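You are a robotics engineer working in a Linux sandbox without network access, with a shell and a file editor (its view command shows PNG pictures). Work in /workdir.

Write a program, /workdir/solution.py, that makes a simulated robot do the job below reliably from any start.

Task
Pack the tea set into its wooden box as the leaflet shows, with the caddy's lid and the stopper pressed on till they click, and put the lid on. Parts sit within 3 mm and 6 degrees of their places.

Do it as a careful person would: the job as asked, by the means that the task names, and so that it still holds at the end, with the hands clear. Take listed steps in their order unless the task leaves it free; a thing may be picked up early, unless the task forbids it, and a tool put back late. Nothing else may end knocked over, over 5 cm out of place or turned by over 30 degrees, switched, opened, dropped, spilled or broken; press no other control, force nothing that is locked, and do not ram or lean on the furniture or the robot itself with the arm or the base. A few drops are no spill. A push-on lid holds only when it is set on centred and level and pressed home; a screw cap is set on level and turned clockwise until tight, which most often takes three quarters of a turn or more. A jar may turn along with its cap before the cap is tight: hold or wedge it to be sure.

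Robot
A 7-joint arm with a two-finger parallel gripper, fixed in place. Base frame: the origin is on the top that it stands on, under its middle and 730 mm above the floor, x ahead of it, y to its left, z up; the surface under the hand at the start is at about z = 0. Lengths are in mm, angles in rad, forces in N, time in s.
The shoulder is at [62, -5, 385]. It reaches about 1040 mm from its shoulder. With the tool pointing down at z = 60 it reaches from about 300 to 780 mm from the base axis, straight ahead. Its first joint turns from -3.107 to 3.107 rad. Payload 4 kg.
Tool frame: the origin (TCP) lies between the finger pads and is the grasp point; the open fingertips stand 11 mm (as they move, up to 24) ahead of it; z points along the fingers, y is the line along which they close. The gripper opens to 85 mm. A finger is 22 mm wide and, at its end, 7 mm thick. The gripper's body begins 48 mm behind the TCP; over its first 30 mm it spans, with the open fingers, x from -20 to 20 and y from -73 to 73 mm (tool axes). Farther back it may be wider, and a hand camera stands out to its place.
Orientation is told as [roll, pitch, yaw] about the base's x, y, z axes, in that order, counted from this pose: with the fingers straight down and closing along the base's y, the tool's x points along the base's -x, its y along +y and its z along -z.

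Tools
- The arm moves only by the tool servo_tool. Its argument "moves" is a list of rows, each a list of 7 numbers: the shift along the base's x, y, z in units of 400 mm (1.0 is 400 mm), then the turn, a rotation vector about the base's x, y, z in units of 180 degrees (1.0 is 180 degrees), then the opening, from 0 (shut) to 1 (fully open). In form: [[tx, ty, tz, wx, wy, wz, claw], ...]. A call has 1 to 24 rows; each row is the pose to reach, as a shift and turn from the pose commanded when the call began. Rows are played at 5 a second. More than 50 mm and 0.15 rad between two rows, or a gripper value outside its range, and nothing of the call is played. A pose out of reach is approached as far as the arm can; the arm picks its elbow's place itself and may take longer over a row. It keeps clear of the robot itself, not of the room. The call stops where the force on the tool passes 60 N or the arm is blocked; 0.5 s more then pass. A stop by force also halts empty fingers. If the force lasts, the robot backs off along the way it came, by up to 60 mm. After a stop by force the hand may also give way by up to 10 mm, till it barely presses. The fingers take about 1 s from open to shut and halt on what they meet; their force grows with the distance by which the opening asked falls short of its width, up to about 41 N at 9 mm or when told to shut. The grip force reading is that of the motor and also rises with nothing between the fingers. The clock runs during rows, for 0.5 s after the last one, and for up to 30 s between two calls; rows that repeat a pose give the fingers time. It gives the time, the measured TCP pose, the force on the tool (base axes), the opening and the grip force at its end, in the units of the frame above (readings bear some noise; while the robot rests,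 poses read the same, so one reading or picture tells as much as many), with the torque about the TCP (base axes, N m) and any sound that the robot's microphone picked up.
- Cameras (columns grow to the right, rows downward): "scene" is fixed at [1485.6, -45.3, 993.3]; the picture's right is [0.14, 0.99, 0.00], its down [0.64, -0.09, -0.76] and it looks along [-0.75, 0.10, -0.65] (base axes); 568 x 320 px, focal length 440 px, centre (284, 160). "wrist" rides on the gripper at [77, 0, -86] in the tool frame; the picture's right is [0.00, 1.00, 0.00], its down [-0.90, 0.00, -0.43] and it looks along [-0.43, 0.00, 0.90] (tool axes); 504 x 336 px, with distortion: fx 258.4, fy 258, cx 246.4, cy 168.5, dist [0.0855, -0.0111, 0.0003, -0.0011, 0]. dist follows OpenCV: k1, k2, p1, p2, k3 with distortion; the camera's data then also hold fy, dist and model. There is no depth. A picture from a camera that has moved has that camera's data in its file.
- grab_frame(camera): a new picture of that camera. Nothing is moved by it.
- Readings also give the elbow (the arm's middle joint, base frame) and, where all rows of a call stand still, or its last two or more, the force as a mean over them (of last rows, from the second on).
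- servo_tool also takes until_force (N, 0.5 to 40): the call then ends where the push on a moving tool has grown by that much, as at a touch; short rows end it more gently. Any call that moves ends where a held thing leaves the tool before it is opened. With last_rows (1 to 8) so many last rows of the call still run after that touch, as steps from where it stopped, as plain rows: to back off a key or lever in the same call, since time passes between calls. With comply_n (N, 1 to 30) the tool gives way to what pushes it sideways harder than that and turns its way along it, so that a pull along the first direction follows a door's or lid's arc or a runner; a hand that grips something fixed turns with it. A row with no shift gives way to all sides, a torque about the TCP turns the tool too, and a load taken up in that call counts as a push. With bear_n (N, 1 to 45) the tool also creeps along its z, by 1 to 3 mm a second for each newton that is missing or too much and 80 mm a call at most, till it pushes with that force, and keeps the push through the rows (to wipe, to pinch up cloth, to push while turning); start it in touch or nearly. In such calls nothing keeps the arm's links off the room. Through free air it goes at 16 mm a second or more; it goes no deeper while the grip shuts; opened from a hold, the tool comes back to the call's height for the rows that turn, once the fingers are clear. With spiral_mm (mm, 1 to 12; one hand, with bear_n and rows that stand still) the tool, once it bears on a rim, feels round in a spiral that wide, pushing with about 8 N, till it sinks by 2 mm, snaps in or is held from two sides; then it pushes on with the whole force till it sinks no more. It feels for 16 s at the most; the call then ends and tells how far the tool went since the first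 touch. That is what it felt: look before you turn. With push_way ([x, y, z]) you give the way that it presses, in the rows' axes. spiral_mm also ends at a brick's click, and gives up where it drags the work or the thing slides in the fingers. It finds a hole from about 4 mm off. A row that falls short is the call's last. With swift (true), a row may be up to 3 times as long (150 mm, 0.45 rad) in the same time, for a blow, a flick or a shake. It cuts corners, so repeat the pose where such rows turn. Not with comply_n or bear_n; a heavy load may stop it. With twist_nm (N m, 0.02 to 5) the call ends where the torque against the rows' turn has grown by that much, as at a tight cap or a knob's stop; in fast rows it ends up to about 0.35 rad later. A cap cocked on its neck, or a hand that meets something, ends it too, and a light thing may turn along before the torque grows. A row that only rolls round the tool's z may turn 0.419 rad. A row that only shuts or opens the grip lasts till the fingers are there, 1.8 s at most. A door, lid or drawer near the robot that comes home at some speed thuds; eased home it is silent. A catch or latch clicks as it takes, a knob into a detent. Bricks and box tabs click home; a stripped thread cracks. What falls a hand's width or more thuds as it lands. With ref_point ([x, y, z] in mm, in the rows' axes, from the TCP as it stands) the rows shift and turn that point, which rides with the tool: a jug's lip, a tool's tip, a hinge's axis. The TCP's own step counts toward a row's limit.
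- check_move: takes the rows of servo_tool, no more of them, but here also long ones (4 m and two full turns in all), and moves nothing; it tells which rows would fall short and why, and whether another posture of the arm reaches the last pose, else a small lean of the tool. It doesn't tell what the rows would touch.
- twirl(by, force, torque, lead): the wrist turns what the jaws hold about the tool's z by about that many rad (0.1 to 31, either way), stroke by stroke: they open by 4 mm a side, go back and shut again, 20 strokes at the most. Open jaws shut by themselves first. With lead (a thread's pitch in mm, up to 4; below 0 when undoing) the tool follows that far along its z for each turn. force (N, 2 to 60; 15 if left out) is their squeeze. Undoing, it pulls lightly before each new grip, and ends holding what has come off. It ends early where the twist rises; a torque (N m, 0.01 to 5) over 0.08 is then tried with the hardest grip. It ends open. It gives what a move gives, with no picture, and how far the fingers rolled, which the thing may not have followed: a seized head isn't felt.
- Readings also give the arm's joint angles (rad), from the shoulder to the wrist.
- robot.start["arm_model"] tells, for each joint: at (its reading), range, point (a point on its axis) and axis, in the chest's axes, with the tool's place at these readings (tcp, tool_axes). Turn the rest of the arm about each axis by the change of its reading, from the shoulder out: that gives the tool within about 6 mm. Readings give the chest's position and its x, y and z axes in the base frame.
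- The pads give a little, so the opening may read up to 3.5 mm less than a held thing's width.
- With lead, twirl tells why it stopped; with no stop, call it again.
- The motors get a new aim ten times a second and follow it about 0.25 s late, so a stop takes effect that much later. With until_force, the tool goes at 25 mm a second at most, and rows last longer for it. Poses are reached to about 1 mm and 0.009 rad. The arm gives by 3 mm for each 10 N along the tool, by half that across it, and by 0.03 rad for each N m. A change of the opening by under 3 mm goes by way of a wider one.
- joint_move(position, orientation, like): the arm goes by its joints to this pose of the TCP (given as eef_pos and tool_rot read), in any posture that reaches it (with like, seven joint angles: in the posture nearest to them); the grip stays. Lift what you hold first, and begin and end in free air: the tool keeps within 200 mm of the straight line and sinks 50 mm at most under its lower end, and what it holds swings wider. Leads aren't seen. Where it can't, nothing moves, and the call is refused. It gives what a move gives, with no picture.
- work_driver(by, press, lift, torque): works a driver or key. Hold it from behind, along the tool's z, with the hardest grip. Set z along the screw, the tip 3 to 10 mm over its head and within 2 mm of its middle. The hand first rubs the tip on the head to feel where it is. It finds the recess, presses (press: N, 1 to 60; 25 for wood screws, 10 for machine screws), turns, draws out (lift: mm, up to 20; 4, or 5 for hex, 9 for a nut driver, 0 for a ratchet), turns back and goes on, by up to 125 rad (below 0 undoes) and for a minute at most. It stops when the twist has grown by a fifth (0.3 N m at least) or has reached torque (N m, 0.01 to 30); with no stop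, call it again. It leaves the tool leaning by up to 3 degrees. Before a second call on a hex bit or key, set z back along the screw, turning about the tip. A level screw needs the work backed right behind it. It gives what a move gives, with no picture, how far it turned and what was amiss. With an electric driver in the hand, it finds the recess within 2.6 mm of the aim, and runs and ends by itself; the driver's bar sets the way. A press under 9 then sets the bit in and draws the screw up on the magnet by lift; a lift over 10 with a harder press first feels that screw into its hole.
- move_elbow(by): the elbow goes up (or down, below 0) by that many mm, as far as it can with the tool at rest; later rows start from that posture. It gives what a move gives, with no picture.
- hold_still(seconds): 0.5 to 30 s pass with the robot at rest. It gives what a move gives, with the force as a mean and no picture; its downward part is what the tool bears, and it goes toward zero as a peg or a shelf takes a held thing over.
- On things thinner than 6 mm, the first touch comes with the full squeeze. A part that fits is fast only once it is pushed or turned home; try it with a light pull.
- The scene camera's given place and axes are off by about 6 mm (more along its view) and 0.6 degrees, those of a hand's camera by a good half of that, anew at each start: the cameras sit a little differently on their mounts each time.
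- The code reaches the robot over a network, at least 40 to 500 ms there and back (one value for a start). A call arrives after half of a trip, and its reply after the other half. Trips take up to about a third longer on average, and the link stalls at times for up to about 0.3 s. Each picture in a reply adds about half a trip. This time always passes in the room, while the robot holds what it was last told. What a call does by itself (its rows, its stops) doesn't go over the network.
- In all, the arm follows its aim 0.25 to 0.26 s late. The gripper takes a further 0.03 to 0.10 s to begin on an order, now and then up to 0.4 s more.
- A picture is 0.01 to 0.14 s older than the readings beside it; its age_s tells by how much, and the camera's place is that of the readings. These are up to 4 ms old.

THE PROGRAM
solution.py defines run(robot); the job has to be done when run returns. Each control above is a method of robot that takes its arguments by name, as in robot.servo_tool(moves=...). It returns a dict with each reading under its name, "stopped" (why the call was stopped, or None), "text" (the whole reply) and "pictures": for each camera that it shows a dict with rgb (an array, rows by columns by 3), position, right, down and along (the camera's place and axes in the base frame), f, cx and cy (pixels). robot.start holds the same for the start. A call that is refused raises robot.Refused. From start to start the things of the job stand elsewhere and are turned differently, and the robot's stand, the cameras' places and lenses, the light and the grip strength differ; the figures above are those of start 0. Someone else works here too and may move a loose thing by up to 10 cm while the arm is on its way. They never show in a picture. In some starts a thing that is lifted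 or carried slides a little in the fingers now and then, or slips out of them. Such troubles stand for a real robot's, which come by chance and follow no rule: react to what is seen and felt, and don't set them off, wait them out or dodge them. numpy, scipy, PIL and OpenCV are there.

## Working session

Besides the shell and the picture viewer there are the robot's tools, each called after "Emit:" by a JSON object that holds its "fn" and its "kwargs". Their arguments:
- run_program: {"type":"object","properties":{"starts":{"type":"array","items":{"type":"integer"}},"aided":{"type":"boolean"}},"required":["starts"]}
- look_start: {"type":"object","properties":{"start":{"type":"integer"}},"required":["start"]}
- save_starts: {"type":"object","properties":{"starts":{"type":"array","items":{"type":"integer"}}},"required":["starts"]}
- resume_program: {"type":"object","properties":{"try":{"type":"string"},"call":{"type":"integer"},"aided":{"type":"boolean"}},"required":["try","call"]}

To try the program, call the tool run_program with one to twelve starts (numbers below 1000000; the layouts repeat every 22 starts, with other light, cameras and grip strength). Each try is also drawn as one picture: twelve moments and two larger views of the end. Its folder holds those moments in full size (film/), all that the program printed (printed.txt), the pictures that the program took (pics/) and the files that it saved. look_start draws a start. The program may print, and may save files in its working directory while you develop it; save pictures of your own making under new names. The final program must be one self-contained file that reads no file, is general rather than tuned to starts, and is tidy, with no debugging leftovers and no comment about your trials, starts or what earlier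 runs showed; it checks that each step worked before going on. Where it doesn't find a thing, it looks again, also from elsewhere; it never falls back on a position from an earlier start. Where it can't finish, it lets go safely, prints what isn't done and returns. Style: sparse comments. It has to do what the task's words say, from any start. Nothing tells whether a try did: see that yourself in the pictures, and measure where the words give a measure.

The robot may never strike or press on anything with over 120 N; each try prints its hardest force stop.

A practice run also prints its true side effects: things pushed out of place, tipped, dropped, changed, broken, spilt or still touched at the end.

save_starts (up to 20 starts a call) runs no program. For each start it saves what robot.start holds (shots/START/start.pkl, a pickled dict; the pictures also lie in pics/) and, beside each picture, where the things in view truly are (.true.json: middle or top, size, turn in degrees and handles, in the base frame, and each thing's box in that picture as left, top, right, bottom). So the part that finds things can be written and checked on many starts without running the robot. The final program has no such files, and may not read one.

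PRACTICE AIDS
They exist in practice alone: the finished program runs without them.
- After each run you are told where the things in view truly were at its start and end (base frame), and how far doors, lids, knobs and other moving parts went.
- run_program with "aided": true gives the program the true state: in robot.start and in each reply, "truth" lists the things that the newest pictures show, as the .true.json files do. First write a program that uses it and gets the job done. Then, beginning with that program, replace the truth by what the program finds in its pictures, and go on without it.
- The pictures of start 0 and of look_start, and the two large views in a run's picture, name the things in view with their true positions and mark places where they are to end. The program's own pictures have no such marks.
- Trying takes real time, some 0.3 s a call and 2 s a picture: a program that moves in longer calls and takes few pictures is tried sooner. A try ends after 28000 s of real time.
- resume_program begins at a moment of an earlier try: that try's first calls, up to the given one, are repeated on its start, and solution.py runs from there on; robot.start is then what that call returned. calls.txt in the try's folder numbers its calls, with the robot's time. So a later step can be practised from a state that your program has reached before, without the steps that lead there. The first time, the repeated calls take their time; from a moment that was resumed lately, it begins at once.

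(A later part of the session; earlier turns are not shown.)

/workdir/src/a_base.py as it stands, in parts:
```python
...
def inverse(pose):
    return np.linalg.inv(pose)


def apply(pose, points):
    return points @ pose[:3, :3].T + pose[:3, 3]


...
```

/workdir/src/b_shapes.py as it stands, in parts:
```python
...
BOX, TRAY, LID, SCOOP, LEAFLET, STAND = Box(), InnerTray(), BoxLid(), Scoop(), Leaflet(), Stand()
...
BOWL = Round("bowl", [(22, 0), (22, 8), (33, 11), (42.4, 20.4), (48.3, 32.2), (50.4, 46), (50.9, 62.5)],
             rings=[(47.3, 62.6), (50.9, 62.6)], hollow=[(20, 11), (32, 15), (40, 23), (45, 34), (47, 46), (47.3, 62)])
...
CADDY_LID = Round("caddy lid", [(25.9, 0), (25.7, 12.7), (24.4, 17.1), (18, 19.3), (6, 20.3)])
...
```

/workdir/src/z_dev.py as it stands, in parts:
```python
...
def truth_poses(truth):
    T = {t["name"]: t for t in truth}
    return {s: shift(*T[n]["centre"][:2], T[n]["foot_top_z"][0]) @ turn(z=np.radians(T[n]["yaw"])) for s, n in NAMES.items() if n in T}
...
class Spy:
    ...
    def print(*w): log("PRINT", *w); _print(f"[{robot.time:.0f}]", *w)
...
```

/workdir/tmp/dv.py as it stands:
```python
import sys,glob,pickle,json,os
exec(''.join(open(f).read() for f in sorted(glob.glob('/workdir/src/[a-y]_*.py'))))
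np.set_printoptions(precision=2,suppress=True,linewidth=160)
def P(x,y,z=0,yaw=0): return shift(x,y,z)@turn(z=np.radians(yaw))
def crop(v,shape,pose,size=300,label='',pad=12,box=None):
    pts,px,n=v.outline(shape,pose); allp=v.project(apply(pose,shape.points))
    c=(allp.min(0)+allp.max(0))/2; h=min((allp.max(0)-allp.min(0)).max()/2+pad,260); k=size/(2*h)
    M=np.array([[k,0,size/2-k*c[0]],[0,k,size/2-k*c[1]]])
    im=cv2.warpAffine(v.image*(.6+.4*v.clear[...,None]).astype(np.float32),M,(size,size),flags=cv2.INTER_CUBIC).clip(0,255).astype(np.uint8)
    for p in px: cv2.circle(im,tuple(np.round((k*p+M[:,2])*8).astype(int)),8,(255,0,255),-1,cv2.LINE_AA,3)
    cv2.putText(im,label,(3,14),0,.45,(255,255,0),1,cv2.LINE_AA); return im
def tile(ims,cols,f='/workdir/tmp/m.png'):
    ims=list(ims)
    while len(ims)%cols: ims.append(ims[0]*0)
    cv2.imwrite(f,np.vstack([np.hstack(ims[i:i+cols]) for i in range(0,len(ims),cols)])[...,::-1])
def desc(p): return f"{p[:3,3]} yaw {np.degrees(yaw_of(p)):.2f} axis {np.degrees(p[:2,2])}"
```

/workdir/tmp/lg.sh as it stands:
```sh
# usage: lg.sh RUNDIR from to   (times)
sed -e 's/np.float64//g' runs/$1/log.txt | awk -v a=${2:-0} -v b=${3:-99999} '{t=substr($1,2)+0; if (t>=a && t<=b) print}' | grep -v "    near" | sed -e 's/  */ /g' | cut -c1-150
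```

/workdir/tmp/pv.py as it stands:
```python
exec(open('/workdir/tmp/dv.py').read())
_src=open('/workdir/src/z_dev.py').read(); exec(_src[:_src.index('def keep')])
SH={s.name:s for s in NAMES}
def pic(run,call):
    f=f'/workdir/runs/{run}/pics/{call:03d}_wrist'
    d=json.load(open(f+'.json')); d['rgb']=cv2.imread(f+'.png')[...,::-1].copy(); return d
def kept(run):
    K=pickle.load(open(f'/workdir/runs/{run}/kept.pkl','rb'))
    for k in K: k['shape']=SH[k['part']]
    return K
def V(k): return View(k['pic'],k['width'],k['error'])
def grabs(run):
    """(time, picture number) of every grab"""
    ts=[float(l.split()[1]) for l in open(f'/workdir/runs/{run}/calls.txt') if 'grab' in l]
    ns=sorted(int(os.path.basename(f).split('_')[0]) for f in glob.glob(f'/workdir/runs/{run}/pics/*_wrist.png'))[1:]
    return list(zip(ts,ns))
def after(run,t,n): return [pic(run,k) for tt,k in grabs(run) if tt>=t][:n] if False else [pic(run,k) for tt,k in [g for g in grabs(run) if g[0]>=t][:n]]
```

Emit:
{"fn": "run_program", "kwargs": {"starts": [0,3,4,5,6,9,10,13,15,17,19,7], "aided": true}}

```text
start 0: the program ran to its end; ended at 857 s after 599 calls; force stops 0; side effects: none; picture: runs/019_start0/film.png
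truly, at the start (base frame, mm): wooden tea set box middle [388.0, 100.0, 67.0], turned -60.0 degrees; black lacquer caddy middle [578.0, -80.0, 25.0], turned 135.0 degrees; blue and white napkin tube middle [607.0, 173.0, 26.0], turned -136.0 degrees; pale inner tray middle [275.0, 420.0, 17.0], turned 130.0 degrees; green sweets gourd middle [696.0, -45.0, 36.0], turned -116.0 degrees; brown whisk tube middle [734.0, -238.0, 29.0], turned -55.0 degrees; travel tea bowl middle [656.0, -136.0, 35.0], turned 135.0 degrees; small bamboo whisk middle [767.0, -9.0, 47.0], turned -46.0 degrees; bamboo tea scoop middle [539.0, -161.0, 17.0], turned 135.0 degrees; wooden box lid middle [131.0, 298.0, 21.0], turned 130.0 degrees; yellow incense case middle [501.0, 291.0, 9.0], turned -38.0 degrees; black caddy lid middle [682.0, 62.0, 14.0], turned 75.0 degrees; straw stopper middle [772.0, 76.0, 13.0], turned 152.0 degrees; red utensil tray middle [631.0, -69.0, 7.0], turned 135.0 degrees; tea set leaflet middle [334.0, -286.0, 133.0], turned 126.0 degrees
truly, at the end (base frame, mm): wooden tea set box middle [388.0, 100.0, 67.0], turned -60.0 degrees; wooden box lid middle [387.0, 100.0, 145.0], turned 120.0 degrees; red utensil tray middle [631.0, -69.0, 7.0], turned 135.0 degrees
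[857] The tea set is packed and the lid is on.

start 3: the program ran to its end; ended at 2001 s after 1332 calls; force stops 0; side effects: cb lid is still touched; picture: runs/019_start3/film.png
truly, at the start (base frame, mm): wooden tea set box middle [298.0, 160.0, 67.0], turned 139.0 degrees; black lacquer caddy middle [589.0, 78.0, 25.0], turned 21.0 degrees; blue and white napkin tube middle [740.0, 91.0, 26.0], turned 75.0 degrees; pale inner tray middle [188.0, 515.0, 17.0], turned 131.0 degrees; green sweets gourd middle [498.0, 209.0, 32.0], turned -41.0 degrees; brown whisk tube middle [726.0, 2.0, 33.0], turned -161.0 degrees; travel tea bowl middle [592.0, -82.0, 35.0], turned 136.0 degrees; small bamboo whisk middle [522.0, 30.0, 47.0], turned 108.0 degrees; bamboo tea scoop middle [476.0, -108.0, 17.0], turned 136.0 degrees; wooden box lid middle [47.0, 390.0, 21.0], turned 131.0 degrees; yellow incense case middle [452.0, 280.0, 9.0], turned -106.0 degrees; black caddy lid middle [441.0, 4.0, 14.0], turned -63.0 degrees; straw stopper middle [383.0, -43.0, 13.0], turned 41.0 degrees; red utensil tray middle [566.0, -15.0, 7.0], turned 136.0 degrees
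truly, at the end (base frame, mm): wooden tea set box middle [300.0, 158.0, 67.0], turned 139.0 degrees; wooden box lid middle [300.0, 159.0, 147.0], turned 139.0 degrees; red utensil tray middle [566.0, -14.0, 7.0], turned 136.0 degrees; tea set leaflet middle [278.0, -215.0, 133.0], turned 137.0 degrees; red lid tray middle [113.0, 449.0, 7.0], turned 131.0 degrees
[231] Trying again: the caddy does not sit in its place.
[456] Trying again: the gourd slid in the fingers.
[615] Trying again: the hand touched something beside the stopper.
[1210] Trying again: the stopper is no longer where it was.
[1501] Trying again: the hand touched something beside the inner tray.
[1534] Trying again: the hand touched something beside the inner tray.
[1571] Trying again: a move was cut short (stopped in row 9: the held thing left the tool; the commanded pose is now the measured one).
[1757] Trying again: the inner tray does not go into its place.
Traceback (most recent call last):
  File "solution.py", line 1728, in run
    _run(robot)
    ~~~~^^^^^^^
  File "solution.py", line 1668, in run
    packer.run()
    ~~~~~~~~~~^^
  File "solution.py", line 1655, in run
    self.pack(step)
    ~~~~~~~~~^^^^^^
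  File "solution.py", line 1619, in pack
    self.seat(step, target)
    ~~~~~~~~~^^^^^^^^^^^^^^
  File "solution.py", line 1557, in seat
    if not arm.feel(raised(aim, -7), 2):
           ~~~~~~~~^^^^^^^^^^^^^^^^^^^^
  File "solution.py", line 839, in feel
    if not self.play(straight(self.aim, goal, stride), until_force=force):
           ~~~~~~~~~^^^^^^^^^^^^^^^^^^^^^^^^^^^^^^^^^^^^^^^^^^^^^^^^^^^^^
  File "solution.py", line 818, in play
    self.reading = self.robot.servo_tool(moves=self.rows(part), **options)
                   ~~~~~~~~~~~~~~~~~~~~~^^^^^^^^^^^^^^^^^^^^^^^^^^^^^^^^^^
  File "solution.py", line 1718, in call
    if self.time > LIMIT: raise RuntimeError("dev time limit")
                          ^^^^^^^^^^^^^^^^^^^^^^^^^^^^^^^^^^^^
RuntimeError: dev time limit

start 4: the program ran to its end; ended at 863 s after 581 calls; force stops 0; side effects: none; picture: runs/019_start4/film.png
truly, at the start (base frame, mm): wooden tea set box middle [421.0, 68.0, 67.0], turned 125.0 degrees; black lacquer caddy middle [592.0, 140.0, 21.0], turned 130.0 degrees; blue and white napkin tube middle [919.0, -149.0, 26.0], turned -59.0 degrees; pale inner tray middle [349.0, 422.0, 17.0], turned 134.0 degrees; green sweets gourd middle [777.0, 32.0, 36.0], turned -147.0 degrees; brown whisk tube middle [667.0, 201.0, 29.0], turned 115.0 degrees; travel tea bowl middle [726.0, -136.0, 35.0], turned 135.0 degrees; small bamboo whisk middle [686.0, 68.0, 47.0], turned 130.0 degrees; bamboo tea scoop middle [610.0, -162.0, 17.0], turned 135.0 degrees; wooden box lid middle [215.0, 290.0, 21.0], turned 134.0 degrees; yellow incense case middle [661.0, 9.0, 13.0], turned -175.0 degrees; black caddy lid middle [570.0, 235.0, 10.0], turned 79.0 degrees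; straw stopper middle [911.0, -13.0, 13.0], turned 43.0 degrees; red lid tray middle [277.0, 352.0, 7.0], turned 134.0 degrees
truly, at the end (base frame, mm): wooden tea set box middle [421.0, 68.0, 67.0], turned 125.0 degrees; wooden box lid middle [421.0, 68.0, 145.0], turned 125.0 degrees; red utensil tray middle [701.0, -69.0, 7.0], turned 135.0 degrees; tea set leaflet middle [389.0, -267.0, 133.0], turned 134.0 degrees
[863] The tea set is packed and the lid is on.

start 5: the program ran to its end; ended at 2002 s after 1817 calls; force stops 0; side effects: none; picture: runs/019_start5/film.png
truly, at the start (base frame, mm): wooden tea set box middle [452.0, 109.0, 67.0], turned 142.0 degrees; black lacquer caddy middle [648.0, -80.0, 25.0], turned 135.0 degrees; blue and white napkin tube middle [648.0, 120.0, 26.0], turned -137.0 degrees; pale inner tray middle [330.0, 438.0, 17.0], turned 137.0 degrees; green sweets gourd middle [580.0, 227.0, 32.0], turned -52.0 degrees; brown whisk tube middle [690.0, 179.0, 29.0], turned 12.0 degrees; travel tea bowl middle [726.0, -136.0, 35.0], turned 135.0 degrees; small bamboo whisk middle [834.0, -181.0, 43.0], turned -155.0 degrees; bamboo tea scoop middle [610.0, -162.0, 17.0], turned 135.0 degrees; wooden box lid middle [203.0, 300.0, 21.0], turned 137.0 degrees; yellow incense case middle [673.0, 8.0, 13.0], turned 135.0 degrees; black caddy lid middle [583.0, -45.0, 14.0], turned 149.0 degrees; straw stopper middle [871.0, 45.0, 13.0], turned -98.0 degrees; red lid tray middle [262.0, 365.0, 7.0], turned 137.0 degrees; tea set leaflet middle [370.0, -223.0, 133.0], turned 139.0 degrees; red utensil tray middle [701.0, -69.0, 7.0], turned 135.0 degrees
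truly, at the end (base frame, mm): wooden tea set box middle [452.0, 109.0, 67.0], turned 142.0 degrees; blue and white napkin tube middle [648.0, 120.0, 26.0], turned -137.0 degrees; pale inner tray middle [330.0, 438.0, 17.0], turned 137.0 degrees; green sweets gourd middle [580.0, 227.0, 32.0], turned -52.0 degrees; brown whisk tube middle [690.0, 179.0, 29.0], turned 12.0 degrees; travel tea bowl middle [492.0, 79.0, 39.0], turned 175.0 degrees; small bamboo whisk middle [834.0, -181.0, 43.0], turned -155.0 degrees; bamboo tea scoop middle [610.0, -162.0, 17.0], turned 135.0 degrees; wooden box lid middle [203.0, 300.0, 21.0], turned 137.0 degrees; yellow incense case middle [673.0, 8.0, 13.0], turned 135.0 degrees; black caddy lid middle [491.0, 78.0, 65.0], turned -178.0 degrees; tea set leaflet middle [370.0, -223.0, 133.0], turned 139.0 degrees
[281] Trying again: the caddy lid does not sit in its place.
[699] Trying again: the caddy lid is nowhere to be seen.
[1206] Trying again: the caddy lid is nowhere to be seen.
[1676] Trying again: the caddy lid is nowhere to be seen.
Traceback (most recent call last):
  File "solution.py", line 1728, in run
    _run(robot)
    ~~~~^^^^^^^
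  File "solution.py", line 1668, in run
    packer.run()
    ~~~~~~~~~~^^
  File "solution.py", line 1655, in run
    self.pack(step)
    ~~~~~~~~~^^^^^^
  File "solution.py", line 1609, in pack
    self.check_neighbours(part, self.locate(part))
                                ~~~~~~~~~~~^^^^^^
  File "solution.py", line 1255, in locate
    self.survey()
    ~~~~~~~~~~~^^
  File "solution.py", line 1215, in survey
    views = self.views_from(poses)
  File "solution.py", line 1191, in views_from
    self.travel(pose)
    ~~~~~~~~~~~^^^^^^
  File "solution.py", line 1169, in travel
    return arm.follow(path)
           ~~~~~~~~~~^^^^^^
  File "solution.py", line 833, in follow
    self.play(paced(self.aim, path, stride, slowest))
    ~~~~~~~~~^^^^^^^^^^^^^^^^^^^^^^^^^^^^^^^^^^^^^^^^
  File "solution.py", line 818, in play
    self.reading = self.robot.servo_tool(moves=self.rows(part), **options)
                   ~~~~~~~~~~~~~~~~~~~~~^^^^^^^^^^^^^^^^^^^^^^^^^^^^^^^^^^
  File "solution.py", line 1718, in call
    if self.time > LIMIT: raise RuntimeError("dev time limit")
                          ^^^^^^^^^^^^^^^^^^^^^^^^^^^^^^^^^^^^
RuntimeError: dev time limit

start 6: the program ran to its end; ended at 931 s after 608 calls; force stops 0; side effects: none; picture: runs/019_start6/film.png
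truly, at the start (base frame, mm): wooden tea set box middle [435.0, 264.0, 67.0], turned -119.0 degrees; black lacquer caddy middle [583.0, 104.0, 25.0], turned -178.0 degrees; blue and white napkin tube middle [761.0, 136.0, 26.0], turned 112.0 degrees; pale inner tray middle [238.0, 514.0, 17.0], turned 135.0 degrees; green sweets gourd middle [792.0, -45.0, 32.0], turned -143.0 degrees; brown whisk tube middle [695.0, -156.0, 29.0], turned 75.0 degrees; travel tea bowl middle [620.0, -30.0, 35.0], turned 135.0 degrees; small bamboo whisk middle [655.0, 62.0, 47.0], turned 135.0 degrees; bamboo tea scoop middle [504.0, -55.0, 17.0], turned 135.0 degrees; wooden box lid middle [105.0, 381.0, 21.0], turned 135.0 degrees; yellow incense case middle [706.0, 105.0, 13.0], turned -75.0 degrees; black caddy lid middle [200.0, 139.0, 10.0], turned 168.0 degrees; straw stopper middle [511.0, 45.0, 17.0], turned 77.0 degrees; red utensil tray middle [595.0, 37.0, 7.0], turned 135.0 degrees
truly, at the end (base frame, mm): wooden tea set box middle [435.0, 264.0, 67.0], turned -119.0 degrees; wooden box lid middle [435.0, 265.0, 145.0], turned 61.0 degrees
truly, parts that move: red gift box inner wall turns from 90 (shut) to 0 (open) degrees: 0 at the start, 0 to 0 on the way, 0 at the end
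[689] Trying again: the hand touched something beside the inner tray.
[931] The tea set is packed and the lid is on.

start 9: the program ran to its end; ended at 797 s after 600 calls; force stops 0; side effects: none; picture: runs/019_start9/film.png
truly, at the start (base frame, mm): wooden tea set box middle [403.0, 106.0, 67.0], turned 132.0 degrees; black lacquer caddy middle [870.0, -64.0, 21.0], turned 124.0 degrees; blue and white napkin tube middle [752.0, 81.0, 30.0], turned 103.0 degrees; pale inner tray middle [311.0, 456.0, 17.0], turned 132.0 degrees; green sweets gourd middle [554.0, 183.0, 32.0], turned -99.0 degrees; brown whisk tube middle [794.0, -212.0, 29.0], turned 110.0 degrees; travel tea bowl middle [677.0, -88.0, 35.0], turned 46.0 degrees; small bamboo whisk middle [646.0, 219.0, 43.0], turned 157.0 degrees; bamboo tea scoop middle [575.0, -126.0, 17.0], turned 135.0 degrees; wooden box lid middle [172.0, 331.0, 21.0], turned 132.0 degrees; yellow incense case middle [638.0, 44.0, 13.0], turned 135.0 degrees; black caddy lid middle [561.0, 288.0, 10.0], turned 55.0 degrees; straw stopper middle [519.0, 349.0, 13.0], turned 46.0 degrees; red lid tray middle [237.0, 389.0, 7.0], turned 132.0 degrees
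truly, at the end (base frame, mm): wooden tea set box middle [403.0, 106.0, 67.0], turned 132.0 degrees; wooden box lid middle [403.0, 106.0, 145.0], turned 132.0 degrees; red utensil tray middle [666.0, -34.0, 7.0], turned 135.0 degrees; tea set leaflet middle [396.0, -233.0, 133.0], turned 137.0 degrees
[594] Trying again: the hand touched something beside the inner tray.
[797] The tea set is packed and the lid is on.

start 10: the program ran to its end; ended at 1100 s after 550 calls; force stops 0; side effects: none; picture: runs/019_start10/film.png
truly, at the start (base frame, mm): wooden tea set box middle [247.0, -143.0, 67.0], turned 84.0 degrees; black lacquer caddy middle [303.0, -397.0, 25.0], turned 23.0 degrees; blue and white napkin tube middle [520.0, -249.0, 26.0], turned -14.0 degrees; pale inner tray middle [432.0, 145.0, 17.0], turned 90.0 degrees; green sweets gourd middle [455.0, -632.0, 32.0], turned -98.0 degrees; brown whisk tube middle [456.0, -548.0, 33.0], turned 165.0 degrees; travel tea bowl middle [317.0, -510.0, 35.0], turned 90.0 degrees; small bamboo whisk middle [155.0, -324.0, 43.0], turned -135.0 degrees; bamboo tea scoop middle [217.0, -446.0, 17.0], turned 90.0 degrees; wooden box lid middle [244.0, 145.0, 21.0], turned 90.0 degrees; yellow incense case middle [452.0, -184.0, 9.0], turned -162.0 degrees; black caddy lid middle [297.0, -658.0, 10.0], turned 38.0 degrees; straw stopper middle [382.0, -37.0, 13.0], turned -39.0 degrees; red utensil tray middle [347.0, -445.0, 7.0], turned 90.0 degrees; tea set leaflet middle [-9.0, -377.0, 133.0], turned 90.0 degrees
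truly, at the end (base frame, mm): wooden tea set box middle [250.0, -143.0, 67.0], turned 85.0 degrees; blue and white napkin tube middle [208.0, -118.0, 34.0], turned -129.0 degrees; pale inner tray middle [432.0, 145.0, 17.0], turned 90.0 degrees; green sweets gourd middle [218.0, -65.0, 40.0], turned 85.0 degrees; brown whisk tube middle [294.0, -71.0, 37.0], turned -91.0 degrees; travel tea bowl middle [247.0, -194.0, 39.0], turned -30.0 degrees; small bamboo whisk middle [293.0, -71.0, 55.0], turned -129.0 degrees; bamboo tea scoop middle [217.0, -446.0, 17.0], turned 90.0 degrees; wooden box lid middle [244.0, 145.0, 21.0], turned 90.0 degrees; yellow incense case middle [452.0, -184.0, 9.0], turned -162.0 degrees; straw stopper middle [218.0, -65.0, 76.0], turned -156.0 degrees; red lid tray middle [332.0, 145.0, 7.0], turned 90.0 degrees
[862] Trying again: the hand touched something beside the inner tray.
[916] Trying again: the hand touched something beside the inner tray.
[970] Trying again: the hand touched something beside the inner tray.
[999] Trying again: the hand has no room to take the inner tray.
[1021] Trying again: the hand has no room to take the inner tray.
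[1044] Trying again: the hand has no room to take the inner tray.
[1069] Trying again: the hand has no room to take the inner tray.
[1096] Trying again: the hand has no room to take the inner tray.
[1100] Not done: inner tray, scoop, incense case, box lid.

start 13: the program ran to its end; ended at 1151 s after 704 calls; force stops 0; side effects: none; picture: runs/019_start13/film.png
truly, at the start (base frame, mm): wooden tea set box middle [403.0, 51.0, 67.0], turned 136.0 degrees; black lacquer caddy middle [648.0, 188.0, 21.0], turned 39.0 degrees; blue and white napkin tube middle [568.0, 68.0, 26.0], turned 80.0 degrees; pale inner tray middle [334.0, 434.0, 17.0], turned 132.0 degrees; green sweets gourd middle [543.0, 176.0, 32.0], turned 55.0 degrees; brown whisk tube middle [916.0, -11.0, 29.0], turned -76.0 degrees; travel tea bowl middle [711.0, -125.0, 35.0], turned -26.0 degrees; small bamboo whisk middle [687.0, -247.0, 47.0], turned 52.0 degrees; bamboo tea scoop middle [610.0, -161.0, 17.0], turned 135.0 degrees; wooden box lid middle [195.0, 307.0, 21.0], turned 132.0 degrees; yellow incense case middle [444.0, 271.0, 9.0], turned -8.0 degrees; black caddy lid middle [588.0, -48.0, 14.0], turned 57.0 degrees; straw stopper middle [865.0, -208.0, 13.0], turned 71.0 degrees; tea set leaflet middle [418.0, -298.0, 133.0], turned 140.0 degrees; red utensil tray middle [701.0, -69.0, 7.0], turned 135.0 degrees
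truly, at the end (base frame, mm): wooden tea set box middle [403.0, 51.0, 67.0], turned 136.0 degrees; wooden box lid middle [404.0, 51.0, 145.0], turned 136.0 degrees; red utensil tray middle [701.0, -69.0, 7.0], turned 135.0 degrees; tea set leaflet middle [418.0, -298.0, 133.0], turned 140.0 degrees
[162] Trying again: a move was cut short (stopped in row 8: the held thing left the tool; the commanded pose is now the measured one).
[792] Trying again: the hand touched something beside the inner tray.
[1045] Trying again: the box lid is no longer where it was.
[1151] The tea set is packed and the lid is on.

start 15: the program ran to its end; ended at 898 s after 665 calls; force stops 0; side effects: none; picture: runs/019_start15/film.png
truly, at the start (base frame, mm): wooden tea set box middle [433.0, 79.0, 67.0], turned 135.0 degrees; black lacquer caddy middle [637.0, 225.0, 21.0], turned -174.0 degrees; blue and white napkin tube middle [616.0, -256.0, 26.0], turned 166.0 degrees; pale inner tray middle [337.0, 419.0, 17.0], turned 137.0 degrees; green sweets gourd middle [570.0, 138.0, 32.0], turned -147.0 degrees; brown whisk tube middle [876.0, -40.0, 33.0], turned 13.0 degrees; travel tea bowl middle [822.0, -218.0, 31.0], turned 154.0 degrees; small bamboo whisk middle [626.0, -113.0, 47.0], turned 137.0 degrees; bamboo tea scoop middle [610.0, -162.0, 17.0], turned 135.0 degrees; wooden box lid middle [210.0, 281.0, 21.0], turned 137.0 degrees; yellow incense case middle [530.0, 204.0, 9.0], turned -13.0 degrees; black caddy lid middle [574.0, -48.0, 14.0], turned 60.0 degrees; straw stopper middle [648.0, 130.0, 13.0], turned 171.0 degrees; tea set leaflet middle [443.0, -305.0, 133.0], turned 130.0 degrees
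truly, at the end (base frame, mm): wooden tea set box middle [433.0, 79.0, 67.0], turned 135.0 degrees; wooden box lid middle [433.0, 79.0, 145.0], turned 135.0 degrees; red utensil tray middle [702.0, -69.0, 7.0], turned 135.0 degrees
[898] The tea set is packed and the lid is on.

start 17: the program ran to its end; ended at 1088 s after 684 calls; force stops 0; side effects: none; picture: runs/019_start17/film.png
truly, at the start (base frame, mm): wooden tea set box middle [420.0, 63.0, 67.0], turned 130.0 degrees; black lacquer caddy middle [648.0, -80.0, 25.0], turned 135.0 degrees; blue and white napkin tube middle [774.0, 123.0, 26.0], turned -2.0 degrees; pale inner tray middle [322.0, 453.0, 17.0], turned 138.0 degrees; green sweets gourd middle [676.0, 140.0, 32.0], turned 35.0 degrees; brown whisk tube middle [808.0, -264.0, 29.0], turned 119.0 degrees; travel tea bowl middle [907.0, -115.0, 31.0], turned -49.0 degrees; small bamboo whisk middle [590.0, 166.0, 43.0], turned -129.0 degrees; bamboo tea scoop middle [610.0, -161.0, 17.0], turned 135.0 degrees; wooden box lid middle [197.0, 314.0, 21.0], turned 138.0 degrees; yellow incense case middle [769.0, -2.0, 13.0], turned -21.0 degrees; black caddy lid middle [599.0, -30.0, 14.0], turned 135.0 degrees; straw stopper middle [701.0, -52.0, 17.0], turned 111.0 degrees; tea set leaflet middle [379.0, -242.0, 133.0], turned 130.0 degrees; red utensil tray middle [701.0, -69.0, 7.0], turned 135.0 degrees
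truly, at the end (base frame, mm): wooden tea set box middle [420.0, 63.0, 67.0], turned 130.0 degrees; wooden box lid middle [420.0, 63.0, 145.0], turned 130.0 degrees; tea set leaflet middle [379.0, -242.0, 133.0], turned 130.0 degrees; red utensil tray middle [701.0, -69.0, 7.0], turned 135.0 degrees
[143] Trying again: the bowl is no longer where it was.
[776] Trying again: the inner tray slipped out.
[818] Trying again: a move was cut short (stopped in row 8: the held thing left the tool; the commanded pose is now the measured one).
[1088] The tea set is packed and the lid is on.

start 19: the program ran to its end; ended at 1167 s after 830 calls; force stops 0; side effects: none; picture: runs/019_start19/film.png
truly, at the start (base frame, mm): wooden tea set box middle [393.0, 67.0, 67.0], turned 59.0 degrees; black lacquer caddy middle [578.0, -80.0, 25.0], turned 135.0 degrees; blue and white napkin tube middle [633.0, -230.0, 30.0], turned 141.0 degrees; pale inner tray middle [267.0, 418.0, 17.0], turned 133.0 degrees; green sweets gourd middle [596.0, 187.0, 32.0], turned -76.0 degrees; brown whisk tube middle [831.0, -176.0, 29.0], turned 93.0 degrees; travel tea bowl middle [656.0, -136.0, 35.0], turned 135.0 degrees; small bamboo whisk middle [807.0, -61.0, 47.0], turned -57.0 degrees; bamboo tea scoop middle [539.0, -161.0, 17.0], turned 135.0 degrees; wooden box lid middle [130.0, 290.0, 21.0], turned 133.0 degrees; yellow incense case middle [643.0, 11.0, 13.0], turned -168.0 degrees; black caddy lid middle [485.0, 252.0, 10.0], turned 37.0 degrees; straw stopper middle [472.0, -76.0, 17.0], turned -15.0 degrees
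truly, at the end (base frame, mm): wooden tea set box middle [393.0, 67.0, 67.0], turned 59.0 degrees; wooden box lid middle [393.0, 68.0, 145.0], turned 59.0 degrees; red utensil tray middle [631.0, -69.0, 7.0], turned 135.0 degrees
[302] Trying again: the caddy lid does not sit in its place.
[397] Trying again: the caddy lid does not sit in its place.
[515] Trying again: the napkin tube is no longer where it was.
[881] Trying again: the hand touched something beside the inner tray.
[1167] The tea set is packed and the lid is on.

start 7: the program ran to its end; ended at 2000 s after 1282 calls; force stops 0; side effects: none; picture: runs/019_start7/film.png
truly, at the start (base frame, mm): wooden tea set box middle [401.0, 119.0, 67.0], turned 134.0 degrees; black lacquer caddy middle [833.0, -145.0, 21.0], turned -114.0 degrees; blue and white napkin tube middle [596.0, 197.0, 26.0], turned 71.0 degrees; pale inner tray middle [296.0, 463.0, 17.0], turned 131.0 degrees; green sweets gourd middle [769.0, 52.0, 36.0], turned 5.0 degrees; brown whisk tube middle [646.0, 92.0, 33.0], turned -156.0 degrees; travel tea bowl middle [691.0, -101.0, 35.0], turned 135.0 degrees; small bamboo whisk middle [486.0, 373.0, 43.0], turned 94.0 degrees; bamboo tea scoop middle [575.0, -126.0, 17.0], turned 135.0 degrees; wooden box lid middle [155.0, 339.0, 21.0], turned 131.0 degrees; yellow incense case middle [543.0, 163.0, 9.0], turned 158.0 degrees; black caddy lid middle [564.0, 5.0, 14.0], turned 135.0 degrees; straw stopper middle [510.0, 273.0, 13.0], turned -45.0 degrees; red lid tray middle [221.0, 397.0, 7.0], turned 131.0 degrees
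truly, at the end (base frame, mm): wooden tea set box middle [401.0, 119.0, 67.0], turned 134.0 degrees; pale inner tray middle [399.0, 123.0, 114.0], turned 134.0 degrees; bamboo tea scoop middle [575.0, -126.0, 17.0], turned 135.0 degrees; wooden box lid middle [155.0, 339.0, 21.0], turned 131.0 degrees; yellow incense case middle [543.0, 163.0, 9.0], turned 158.0 degrees; red lid tray middle [221.0, 397.0, 7.0], turned 131.0 degrees
truly, parts that move: red gift box inner wall turns from 90 (shut) to 0 (open) degrees: 0 at the start, 0 to 0 on the way, 0 at the end
[523] Trying again: the napkin tube does not go into its place.
[570] Trying again: the napkin tube is no longer where it was.
[1018] Trying again: the hand touched something beside the inner tray.
[1054] Trying again: the hand touched something beside the inner tray.
[1091] Trying again: the hand touched something beside the inner tray.
[1145] Trying again: the inner tray slid in the fingers.
[1390] Trying again: the inner tray does not sit in its place.
[1951] Trying again: the inner tray is nowhere to be seen.
Traceback (most recent call last):
  File "solution.py", line 1728, in run
    _run(robot)
    ~~~~^^^^^^^
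  File "solution.py", line 1668, in run
    packer.run()
    ~~~~~~~~~~^^
  File "solution.py", line 1655, in run
    self.pack(step)
    ~~~~~~~~~^^^^^^
  File "solution.py", line 1609, in pack
    self.check_neighbours(part, self.locate(part))
                                ~~~~~~~~~~~^^^^^^
  File "solution.py", line 1255, in locate
    self.survey()
    ~~~~~~~~~~~^^
  File "solution.py", line 1215, in survey
    views = self.views_from(poses)
  File "solution.py", line 1191, in views_from
    self.travel(pose)
    ~~~~~~~~~~~^^^^^^
  File "solution.py", line 1169, in travel
    return arm.follow(path)
           ~~~~~~~~~~^^^^^^
  File "solution.py", line 833, in follow
    self.play(paced(self.aim, path, stride, slowest))
    ~~~~~~~~~^^^^^^^^^^^^^^^^^^^^^^^^^^^^^^^^^^^^^^^^
  File "solution.py", line 818, in play
    self.reading = self.robot.servo_tool(moves=self.rows(part), **options)
                   ~~~~~~~~~~~~~~~~~~~~~^^^^^^^^^^^^^^^^^^^^^^^^^^^^^^^^^^
  File "solution.py", line 1718, in call
    if self.time > LIMIT: raise RuntimeError("dev time limit")
                          ^^^^^^^^^^^^^^^^^^^^^^^^^^^^^^^^^^^^
RuntimeError: dev time limit
```

```bash
cd /workdir; stat -c '%y %n' runs/019*/solution.py | head -1;  stat -c '%y %n' runs/019*/log.txt; tail -qn1 runs/019*/log.txt; grep -h STOP runs/019*/log.txt | grep -v "left the tool" | cut -c1-250; for s in 6 9 10 13 19 3 7; do echo == $s; sh tmp/lg.sh 019_start$s | grep -B4 -m1 "touched something beside the inner"; done
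```

```text
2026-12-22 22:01:49.725138679 +0000 runs/019_start0/solution.py
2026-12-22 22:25:03.119336468 +0000 runs/019_start0/log.txt
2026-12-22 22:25:24.615335502 +0000 runs/019_start10/log.txt
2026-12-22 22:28:27.227327301 +0000 runs/019_start13/log.txt
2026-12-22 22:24:14.091338669 +0000 runs/019_start15/log.txt
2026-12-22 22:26:49.287331700 +0000 runs/019_start17/log.txt
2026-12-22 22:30:26.850338854 +0000 runs/019_start19/log.txt
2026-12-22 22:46:32.627278557 +0000 runs/019_start3/log.txt
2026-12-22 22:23:55.019339526 +0000 runs/019_start4/log.txt
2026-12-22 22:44:15.167284730 +0000 runs/019_start5/log.txt
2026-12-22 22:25:45.636121256 +0000 runs/019_start6/log.txt
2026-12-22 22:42:59.523288127 +0000 runs/019_start7/log.txt
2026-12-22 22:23:53.707339585 +0000 runs/019_start9/log.txt
[857 #599] cpu 117.55 q3 2.21
[1100 #550] cpu 114.92 q3 2.52
[1151 #704] cpu 131.8 q3 2.28
[898 #665] cpu 116.24 q3 1.59
[1088 #684] cpu 114.98 q3 1.46
[1167 #830] cpu 144.83 q3 3.04
[2001 #1332] cpu 266.21 q3 2.35
[863 #581] cpu 104.41 q3 1.52
[2002 #1817] cpu 184.12 q3 1.55
[931 #608] cpu 112.58 q3 1.52
[2000 #1282] cpu 155.56 q3 1.53
[797 #600] cpu 103.35 q3 1.76
[829 #418]       STOP stopped in row 11: the arm was blocked (upper arm on something outside); the commanded pos [-0.9, 0.5, -0.6] [209.0, -237.1, 277.5] [-2.152, 1.836, -2.525, 2.335, -2.039, -1.74, 3.07] [-178.0, -332.9, 281.7]
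== 6
[668 #421] sharpen inner tray [238.11 515.31 2.78] 0.92 [238.23 515.14 4.05] 0.62 0.99
[668 #421] grip inner tray 9.65 7 [-45.01 61.09 4.97]
[679 #426] seen [-0.33 0.33 0.18] 0.79
[685 #431] seen [ 0.2 -0.06 0.08] 0.58
[689 #433] PRINT Trying again: the hand touched something beside the inner tray.
== 9
[581 #415] sharpen inner tray [310.95 455.57 2.19] 0.88 [310.95 455.77 3.7 ] 0.43 0.98
[581 #415] grip inner tray 9.5 7 [-48.06 -48.27 5.01]
[587 #419] seen [-0.06 0.89 0.18] 0.72
[590 #421] seen [0.33 1.1 0.07] 0.53
[594 #423] PRINT Trying again: the hand touched something beside the inner tray.
== 10
[838 #424] sharpen inner tray [432.92 144.84 2.26] 0.87 [433.18 144.93 3.79] 0.21 0.96
[838 #424] grip inner tray 7.76 7 [89.96 83.95 5. ]
[854 #431] seen [-0.4 -0.2 0.17] 0.78
[857 #433] seen [-0.66 -0.42 0.24] 0.74
[862 #435] PRINT Trying again: the hand touched something beside the inner tray.
== 13
[774 #467] sharpen inner tray [333.66 432.91 1.83] 0.87 [333.88 433.11 3.7 ] 0.11 0.99
[774 #467] grip inner tray 9.55 7 [-47.73 -44.03 5.01]
[781 #471] seen [-0.42 1.2 0.16] 0.74
[788 #476] seen [-0.49 1.39 0.11] 0.49
[792 #478] PRINT Trying again: the hand touched something beside the inner tray.
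== 19
[866 #594] sharpen inner tray [266.85 417.95 3.06] 0.95 [266.88 417.99 4.05] 0.34 0.94
[866 #594] grip inner tray 9.58 7 [133.07 59.29 4.99]
[872 #598] seen [-0.12 -0.37 0.19] 0.8
[876 #601] seen [-0.08 -0.45 0.19] 0.64
[881 #604] PRINT Trying again: the hand touched something beside the inner tray.
== 3
[1485 #934] sharpen inner tray [186.9 515.02 2.36] 0.89 [187.12 514.7 3.91] 0.44 0.98
[1485 #934] grip inner tray 9.45 7 [-48.42 -40.42 4.98]
[1493 #939] seen [0.24 0.3 0.18] 0.69
[1498 #943] seen [0.54 0.13 0.04] 0.42
[1501 #945] PRINT Trying again: the hand touched something beside the inner tray.
== 7
[1002 #606] sharpen inner tray [296.91 463.34 2.38] 0.86 [296.97 463.47 3.9 ] 0.39 0.96
[1002 #606] grip inner tray 9.5 7 [-48.51 -45.98 5. ]
[1010 #610] seen [-0.46 0.75 0.12] 0.64
[1014 #612] seen [-0.34 0.68 0.05] 0.48
[1018 #614] PRINT Trying again: the hand touched something beside the inner tray.
```

```bash
cd /workdir; for s in 0 3 4 5 6 7 9 10 13 15 17 19; do echo "== $s: $(grep placed runs/019_start$s/log.txt | sed -e 's/.*placed //' -e 's/  */ /g' | awk -F'[][]' '{split($2,a," "); printf "%s %.1f/%s; ", substr($1,1,7), sqrt(a[1]^2+a[2]^2), substr($3,2)}')"; done; for s in 0 3 4 5 6 7 9 10 13 15 17 19; do echo "== $s: $(grep ' touch ' runs/019_start$s/log.txt | sed -e 's/  */ /g' | awk -F'[][]' '{split($6,a," "); printf "%s%.1f ", ($4=="0. 0."||$4==" 0. 0."||$4=="0. -0.")?"| ":"", a[3]}')"; done; sh tmp/lg.sh 019_start5 235 300
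```

```text
== 0: bowl  0.4/0.94; caddy  0.3/0.78; caddy l 1.8/0.63; napkin  0.6/0.72; gourd  1.8/0.86; stopper 1.1/0.59; whisk t 1.1/0.91; whisk  1.7/0.8; inner t 1.2/0.95; scoop  2.2/0.8; incense 2.1/0.89; box lid 1.2/0.94; 
== 3: bowl  0.8/0.98; caddy  4.5/0.81; caddy  1.2/0.83; caddy l 1.6/0.7; napkin  0.6/0.74; gourd  1.4/0.93; stopper 0.8/0.89; whisk t 1.3/0.86; whisk  1.4/0.74; inner t 1.0/0.96; scoop  0.9/0.81; incense 2.1/0.91; 
== 4: bowl  0.8/0.96; caddy  0.2/0.73; caddy l 1.8/0.56; napkin  0.8/0.58; gourd  1.0/0.87; stopper 1.0/0.73; whisk t 0.2/0.8; whisk  0.6/0.86; inner t 0.5/0.91; scoop  0.1/0.8; incense 1.2/0.95; box lid 0.3/0.94; 
== 5: bowl  0.5/0.97; caddy  0.8/0.87; caddy l 3.2/0.49; 
== 6: bowl  1.1/0.91; caddy  0.4/0.87; caddy l 1.5/0.63; napkin  0.7/0.88; gourd  0.8/0.87; stopper 0.3/0.73; whisk t 1.1/0.84; whisk  1.1/0.78; inner t 0.6/0.99; scoop  1.5/0.81; incense 0.9/0.94; box lid 0.9/0.95; 
== 7: bowl  0.9/0.96; caddy  1.0/0.74; caddy l 2.3/0.58; napkin  1.1/0.59; gourd  1.1/0.84; stopper 0.8/0.8; whisk t 1.3/0.81; whisk  0.7/0.85; inner t 4.1/0.58; 
== 9: bowl  0.9/0.96; caddy  0.8/0.69; caddy l 1.8/0.56; napkin  0.5/0.52; gourd  1.3/0.83; stopper 0.6/0.82; whisk t 0.7/0.71; whisk  1.1/0.77; inner t 0.4/0.92; scoop  1.6/0.76; incense 0.7/0.92; box lid 0.6/0.94; 
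== 10: bowl  1.0/0.93; caddy  0.8/0.81; caddy l 0.9/0.56; napkin  0.5/0.57; gourd  0.7/0.85; stopper 0.3/0.81; whisk t 0.9/0.89; whisk  1.8/0.78; 
== 13: bowl  0.7/0.93; caddy  0.8/0.74; caddy l 1.6/0.55; napkin  0.7/0.51; gourd  0.4/0.89; stopper 1.1/0.77; whisk t 1.2/0.8; whisk  2.5/0.78; inner t 1.3/0.96; scoop  1.5/0.77; incense 1.3/0.89; box lid 1.2/0.95; 
== 15: bowl  0.5/0.95; caddy  0.8/0.84; caddy l 1.3/0.59; napkin  0.7/0.62; gourd  0.7/0.86; stopper 0.9/0.85; whisk t 0.4/0.85; whisk  0.4/0.89; inner t 1.1/0.93; scoop  0.4/0.83; incense 1.9/0.91; box lid 0.4/0.94; 
== 17: bowl  1.0/0.95; caddy  1.5/0.81; caddy l 2.2/0.63; napkin  1.0/0.62; gourd  0.9/0.84; stopper 0.8/0.75; whisk t 0.7/0.8; whisk  1.2/0.78; inner t 0.6/0.94; scoop  0.2/0.75; incense 1.4/0.97; box lid 0.2/0.94; 
== 19: bowl  0.8/0.97; caddy  1.7/0.75; caddy l 3.8/0.69; caddy l 3.1/0.71; caddy l 1.8/0.71; napkin  1.3/0.71; gourd  0.7/0.84; stopper 1.6/0.85; whisk t 1.2/0.97; whisk  1.8/0.77; inner t 0.4/0.95; scoop  2.1/0.83; incense 1.3/0.84; box lid 1.3/0.93; 
== 0: | 1.5 | -0.9 | 0.9 | -0.7 | -0.3 | -1.1 | -0.9 | -0.3 | -0.1 | 1.2 | -0.4 | -0.0 
== 3: | 0.9 | 0.3 | 0.0 | 1.3 | 1.1 | 0.4 | -1.0 | 0.3 | 1.1 | 6.6 36.3 6.6 6.7 26.0 28.3 6.9 | 6.7 33.2 35.6 35.2 6.7 6.7 6.6 | -0.0 | 0.9 | 0.1 
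== 4: | 1.7 | -0.7 | 0.1 | -0.6 | -0.5 | -0.8 | -0.4 | -1.0 | -0.4 | 1.0 | -0.5 | -1.3 
== 5: | 0.9 | -0.9 | 0.4 
== 6: | 1.7 | 0.1 | 0.6 | 0.8 | 0.3 | -0.1 | 0.4 | -0.1 | -0.3 | 0.8 | 0.1 | 0.8 
== 7: | 1.4 | 0.1 | 1.1 | 5.5 5.4 5.6 5.4 5.5 5.6 5.4 | 5.3 5.4 5.4 5.6 6.6 11.1 11.8 | 0.3 | 1.0 | 2.0 | -0.1 | -0.8 | 4.4 4.3 26.2 14.8 14.5 10.6 15.7 | 11.2 13.9 11.1 30.4 35.0 5.1 
== 9: | 1.3 | 0.3 | 0.9 | 1.0 | 0.0 | 0.3 | -0.1 | -0.0 | -0.2 | 1.0 | 0.4 | 0.2 
== 10: | 1.0 | 0.8 | 1.4 | 1.4 | -0.1 | 4.3 | 0.7 | 0.2 
== 13: | 1.1 | 1.0 | 1.8 | 1.4 | 1.0 | 1.1 | 0.4 | 0.9 | -0.3 | 1.2 | 0.9 | 0.3 
== 15: | 0.6 | -0.1 | 1.2 | 0.5 | 0.7 | 0.5 | 0.1 | -0.0 | -0.9 | 0.8 | 0.5 | -0.1 
== 17: | -0.1 | -4.6 | 1.5 | 0.7 | 0.8 | 0.6 | 0.4 | 5.4 | 0.5 | 1.6 | 0.2 | 1.7 
== 19: | 1.4 | -0.2 | 0.7 | 0.1 | 0.2 | 2.5 | 0.2 | 1.4 | -0.4 | -0.3 | -0.5 | 5.0 5.7 0.9 | 3.8 3.5 0.9 | 0.1 
[238 #159] seen [-0.29 -0.44 -0.01] 0.93
[242 #162] seen [-0.17 -0.1 0.03] 0.8
[247 #166] gripped 52.0 36.6 [0.56 0.21 0. ] 0
[248 #168] watch [-1.71 -0.17 1.23] 0.5 0.85 0.85 52.0
[248 #168] truth-est [-0.05 0.5 0.48] tilt 0 0.0
[252 #171] watch [ 0.05 -0.01 -0.08] 0.02 0.88 0.85 52.0
[252 #171] truth-est [-0.87 0.33 0.12] tilt 0 0.3
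[252 #171] track box [-0.04 -0.06 -0.01 -0.02] 0.91
[257 #174] watch [ 0.43 -0.1 -0.26] 0.18 0.88 0.85 52.0
[257 #174] truth-est [-0.8 0.86 -0.06] tilt 0 0.4
[264 #181] touch [0. 0.] [ 0.15 0.51 0.43 -0.2 0.14 0.04] False
[265 #182] push 3.33 [-0.2 1. 4.1] False
[266 #183] push 3.23 [-0.1 -0.2 5.2] False
[267 #184] push 3.13 [-0.1 -0.4 8.6] False
[268 #185] HEARD ['heard: snap']
[268 #185] push 1.93 [-1.1 -0.9 11. ] True
[269 #186] push 1.83 [-2.2 -1.1 11.9] True
[281 #196] track box [ 0.43 0.22 -0.1 0.03] 0.95
[281 #196] track caddy lid [-2.77 -1.04 0. -0. ] 0.49
[281 #196] truth-est [ 0.5 0.53 -0.91] tilt 0 0.0
[281 #196] placed caddy lid [-3.12 -0.72 -0. ] 0.49
[281 #196] PRINT Trying again: the caddy lid does not sit in its place.
[286 #202] track box [ 0.01 -0.05 -0.1 0.02] 0.99
[286 #202] track box [-0. -0. -0.07 -0. ] 0.99
[292 #208] track caddy lid [ 1.69 1.34 -0.01 -0. ] 0.51
[292 #208] truth-est [-1.19 -0.81 -0.9 ] tilt 0 0.0
[292 #208] find caddy lid [((1.12), 492.0, 79.0), ((0.49), 468.0, 73.0), ((0.45), 479.0, 107.0)]
```

View /workdir/runs/019_start10/film.png

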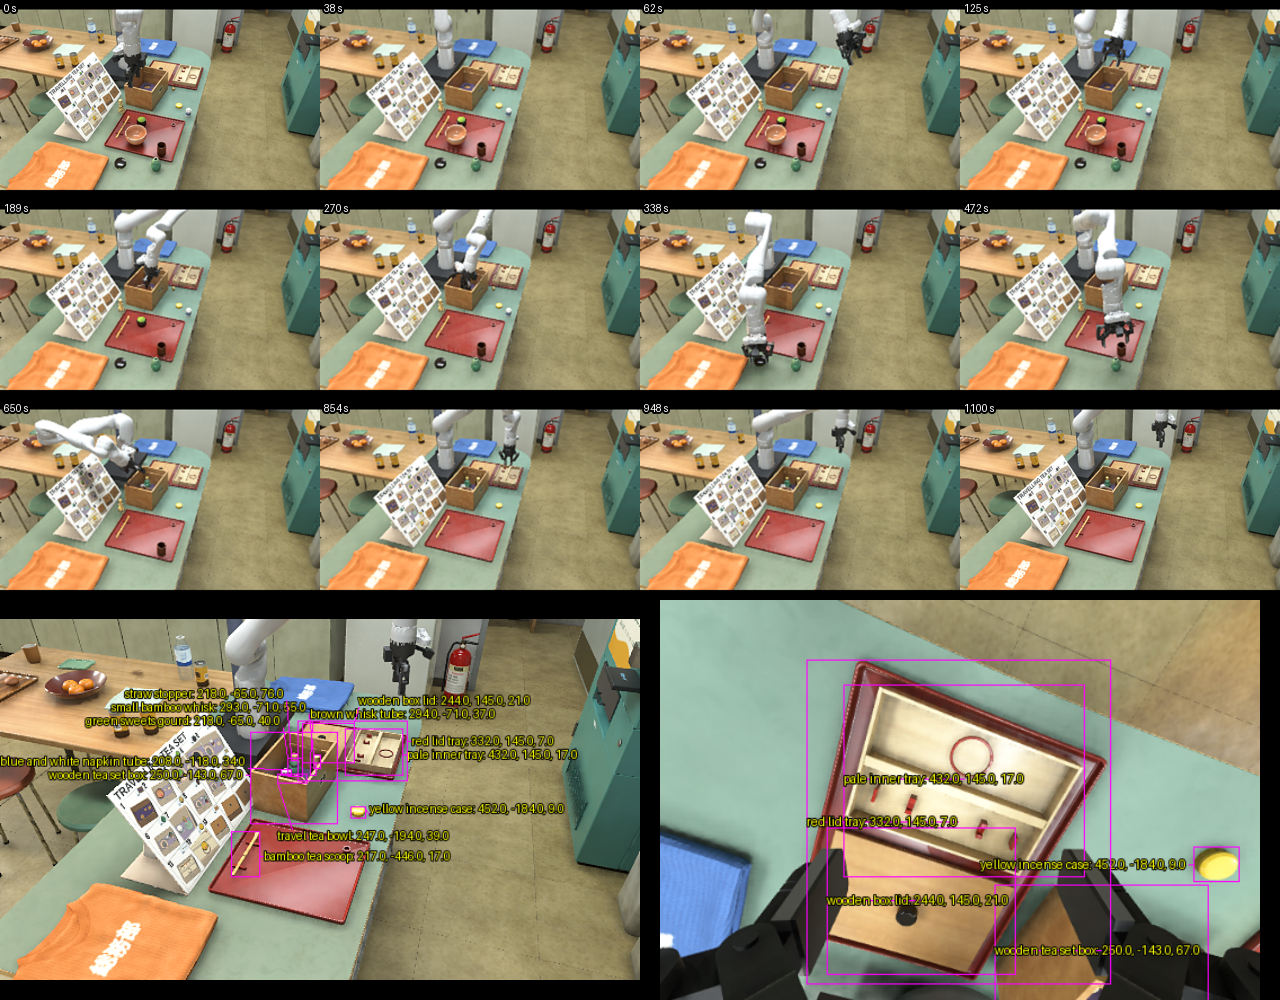

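```bash
cd /workdir; python3 - <<'E'
exec(open('/workdir/tmp/pv.py').read())
ims=[]
for s in (5,19,7,4,17,10):
    K=kept(f'019_start{s}')
    ks=[k for k in K if k['part']=='caddy lid' and k['tag']=='track' and k['pose'][2,3]>40][:2]
    b=[k for k in K if k['part']=='box' and k['time']<=ks[0]['time']][-1]
    T=truth_poses(ks[0]['truth'].values())
    print(s,'box est-true',(b['pose']-T[BOX])[:3,3],'lid in box true',apply(inverse(T[BOX]),T[CADDY_LID][:3,3]),'est',apply(inverse(b['pose']),ks[0]['pose'][:3,3]), 'bowl',apply(inverse(T[BOX]),T[BOWL][:3,3]))
    ims+=[crop(V(k),CADDY_LID,k['pose'],330,str(s),pad=20) for k in ks]
tile(ims,4)
E
```

```text
5 box est-true [1.07 0.18 0.78] lid in box true [-49.82   0.42  55.  ] est [-48.96   2.47  55.  ] bowl [-49.99  -0.99   8.  ]
19 box est-true [ 0.01 -1.08  0.28] lid in box true [-48.53   1.17  55.  ] est [-47.95   2.25  54.96] bowl [-50.59  -1.23   8.  ]
7 box est-true [0.3  1.25 0.16] lid in box true [-49.49  -0.86  55.  ] est [-49.86  -2.02  54.98] bowl [-50.21  -0.17   8.  ]
4 box est-true [ 0.11 -0.56  0.92] lid in box true [-51.61  -0.48  55.  ] est [-50.41  -1.69  54.97] bowl [-51.61  -0.48   8.  ]
17 box est-true [ 0.6  -0.1  -0.15] lid in box true [-52.37  -1.74  56.  ] est [-51.7   -2.04  54.97] bowl [-50.32  -0.85   8.  ]
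10 box est-true [ 0.81  0.62 -0.75] lid in box true [-51.35   0.64  55.  ] est [-51.54  -0.75  55.  ] bowl [-51.24  -0.36   8.  ]
```

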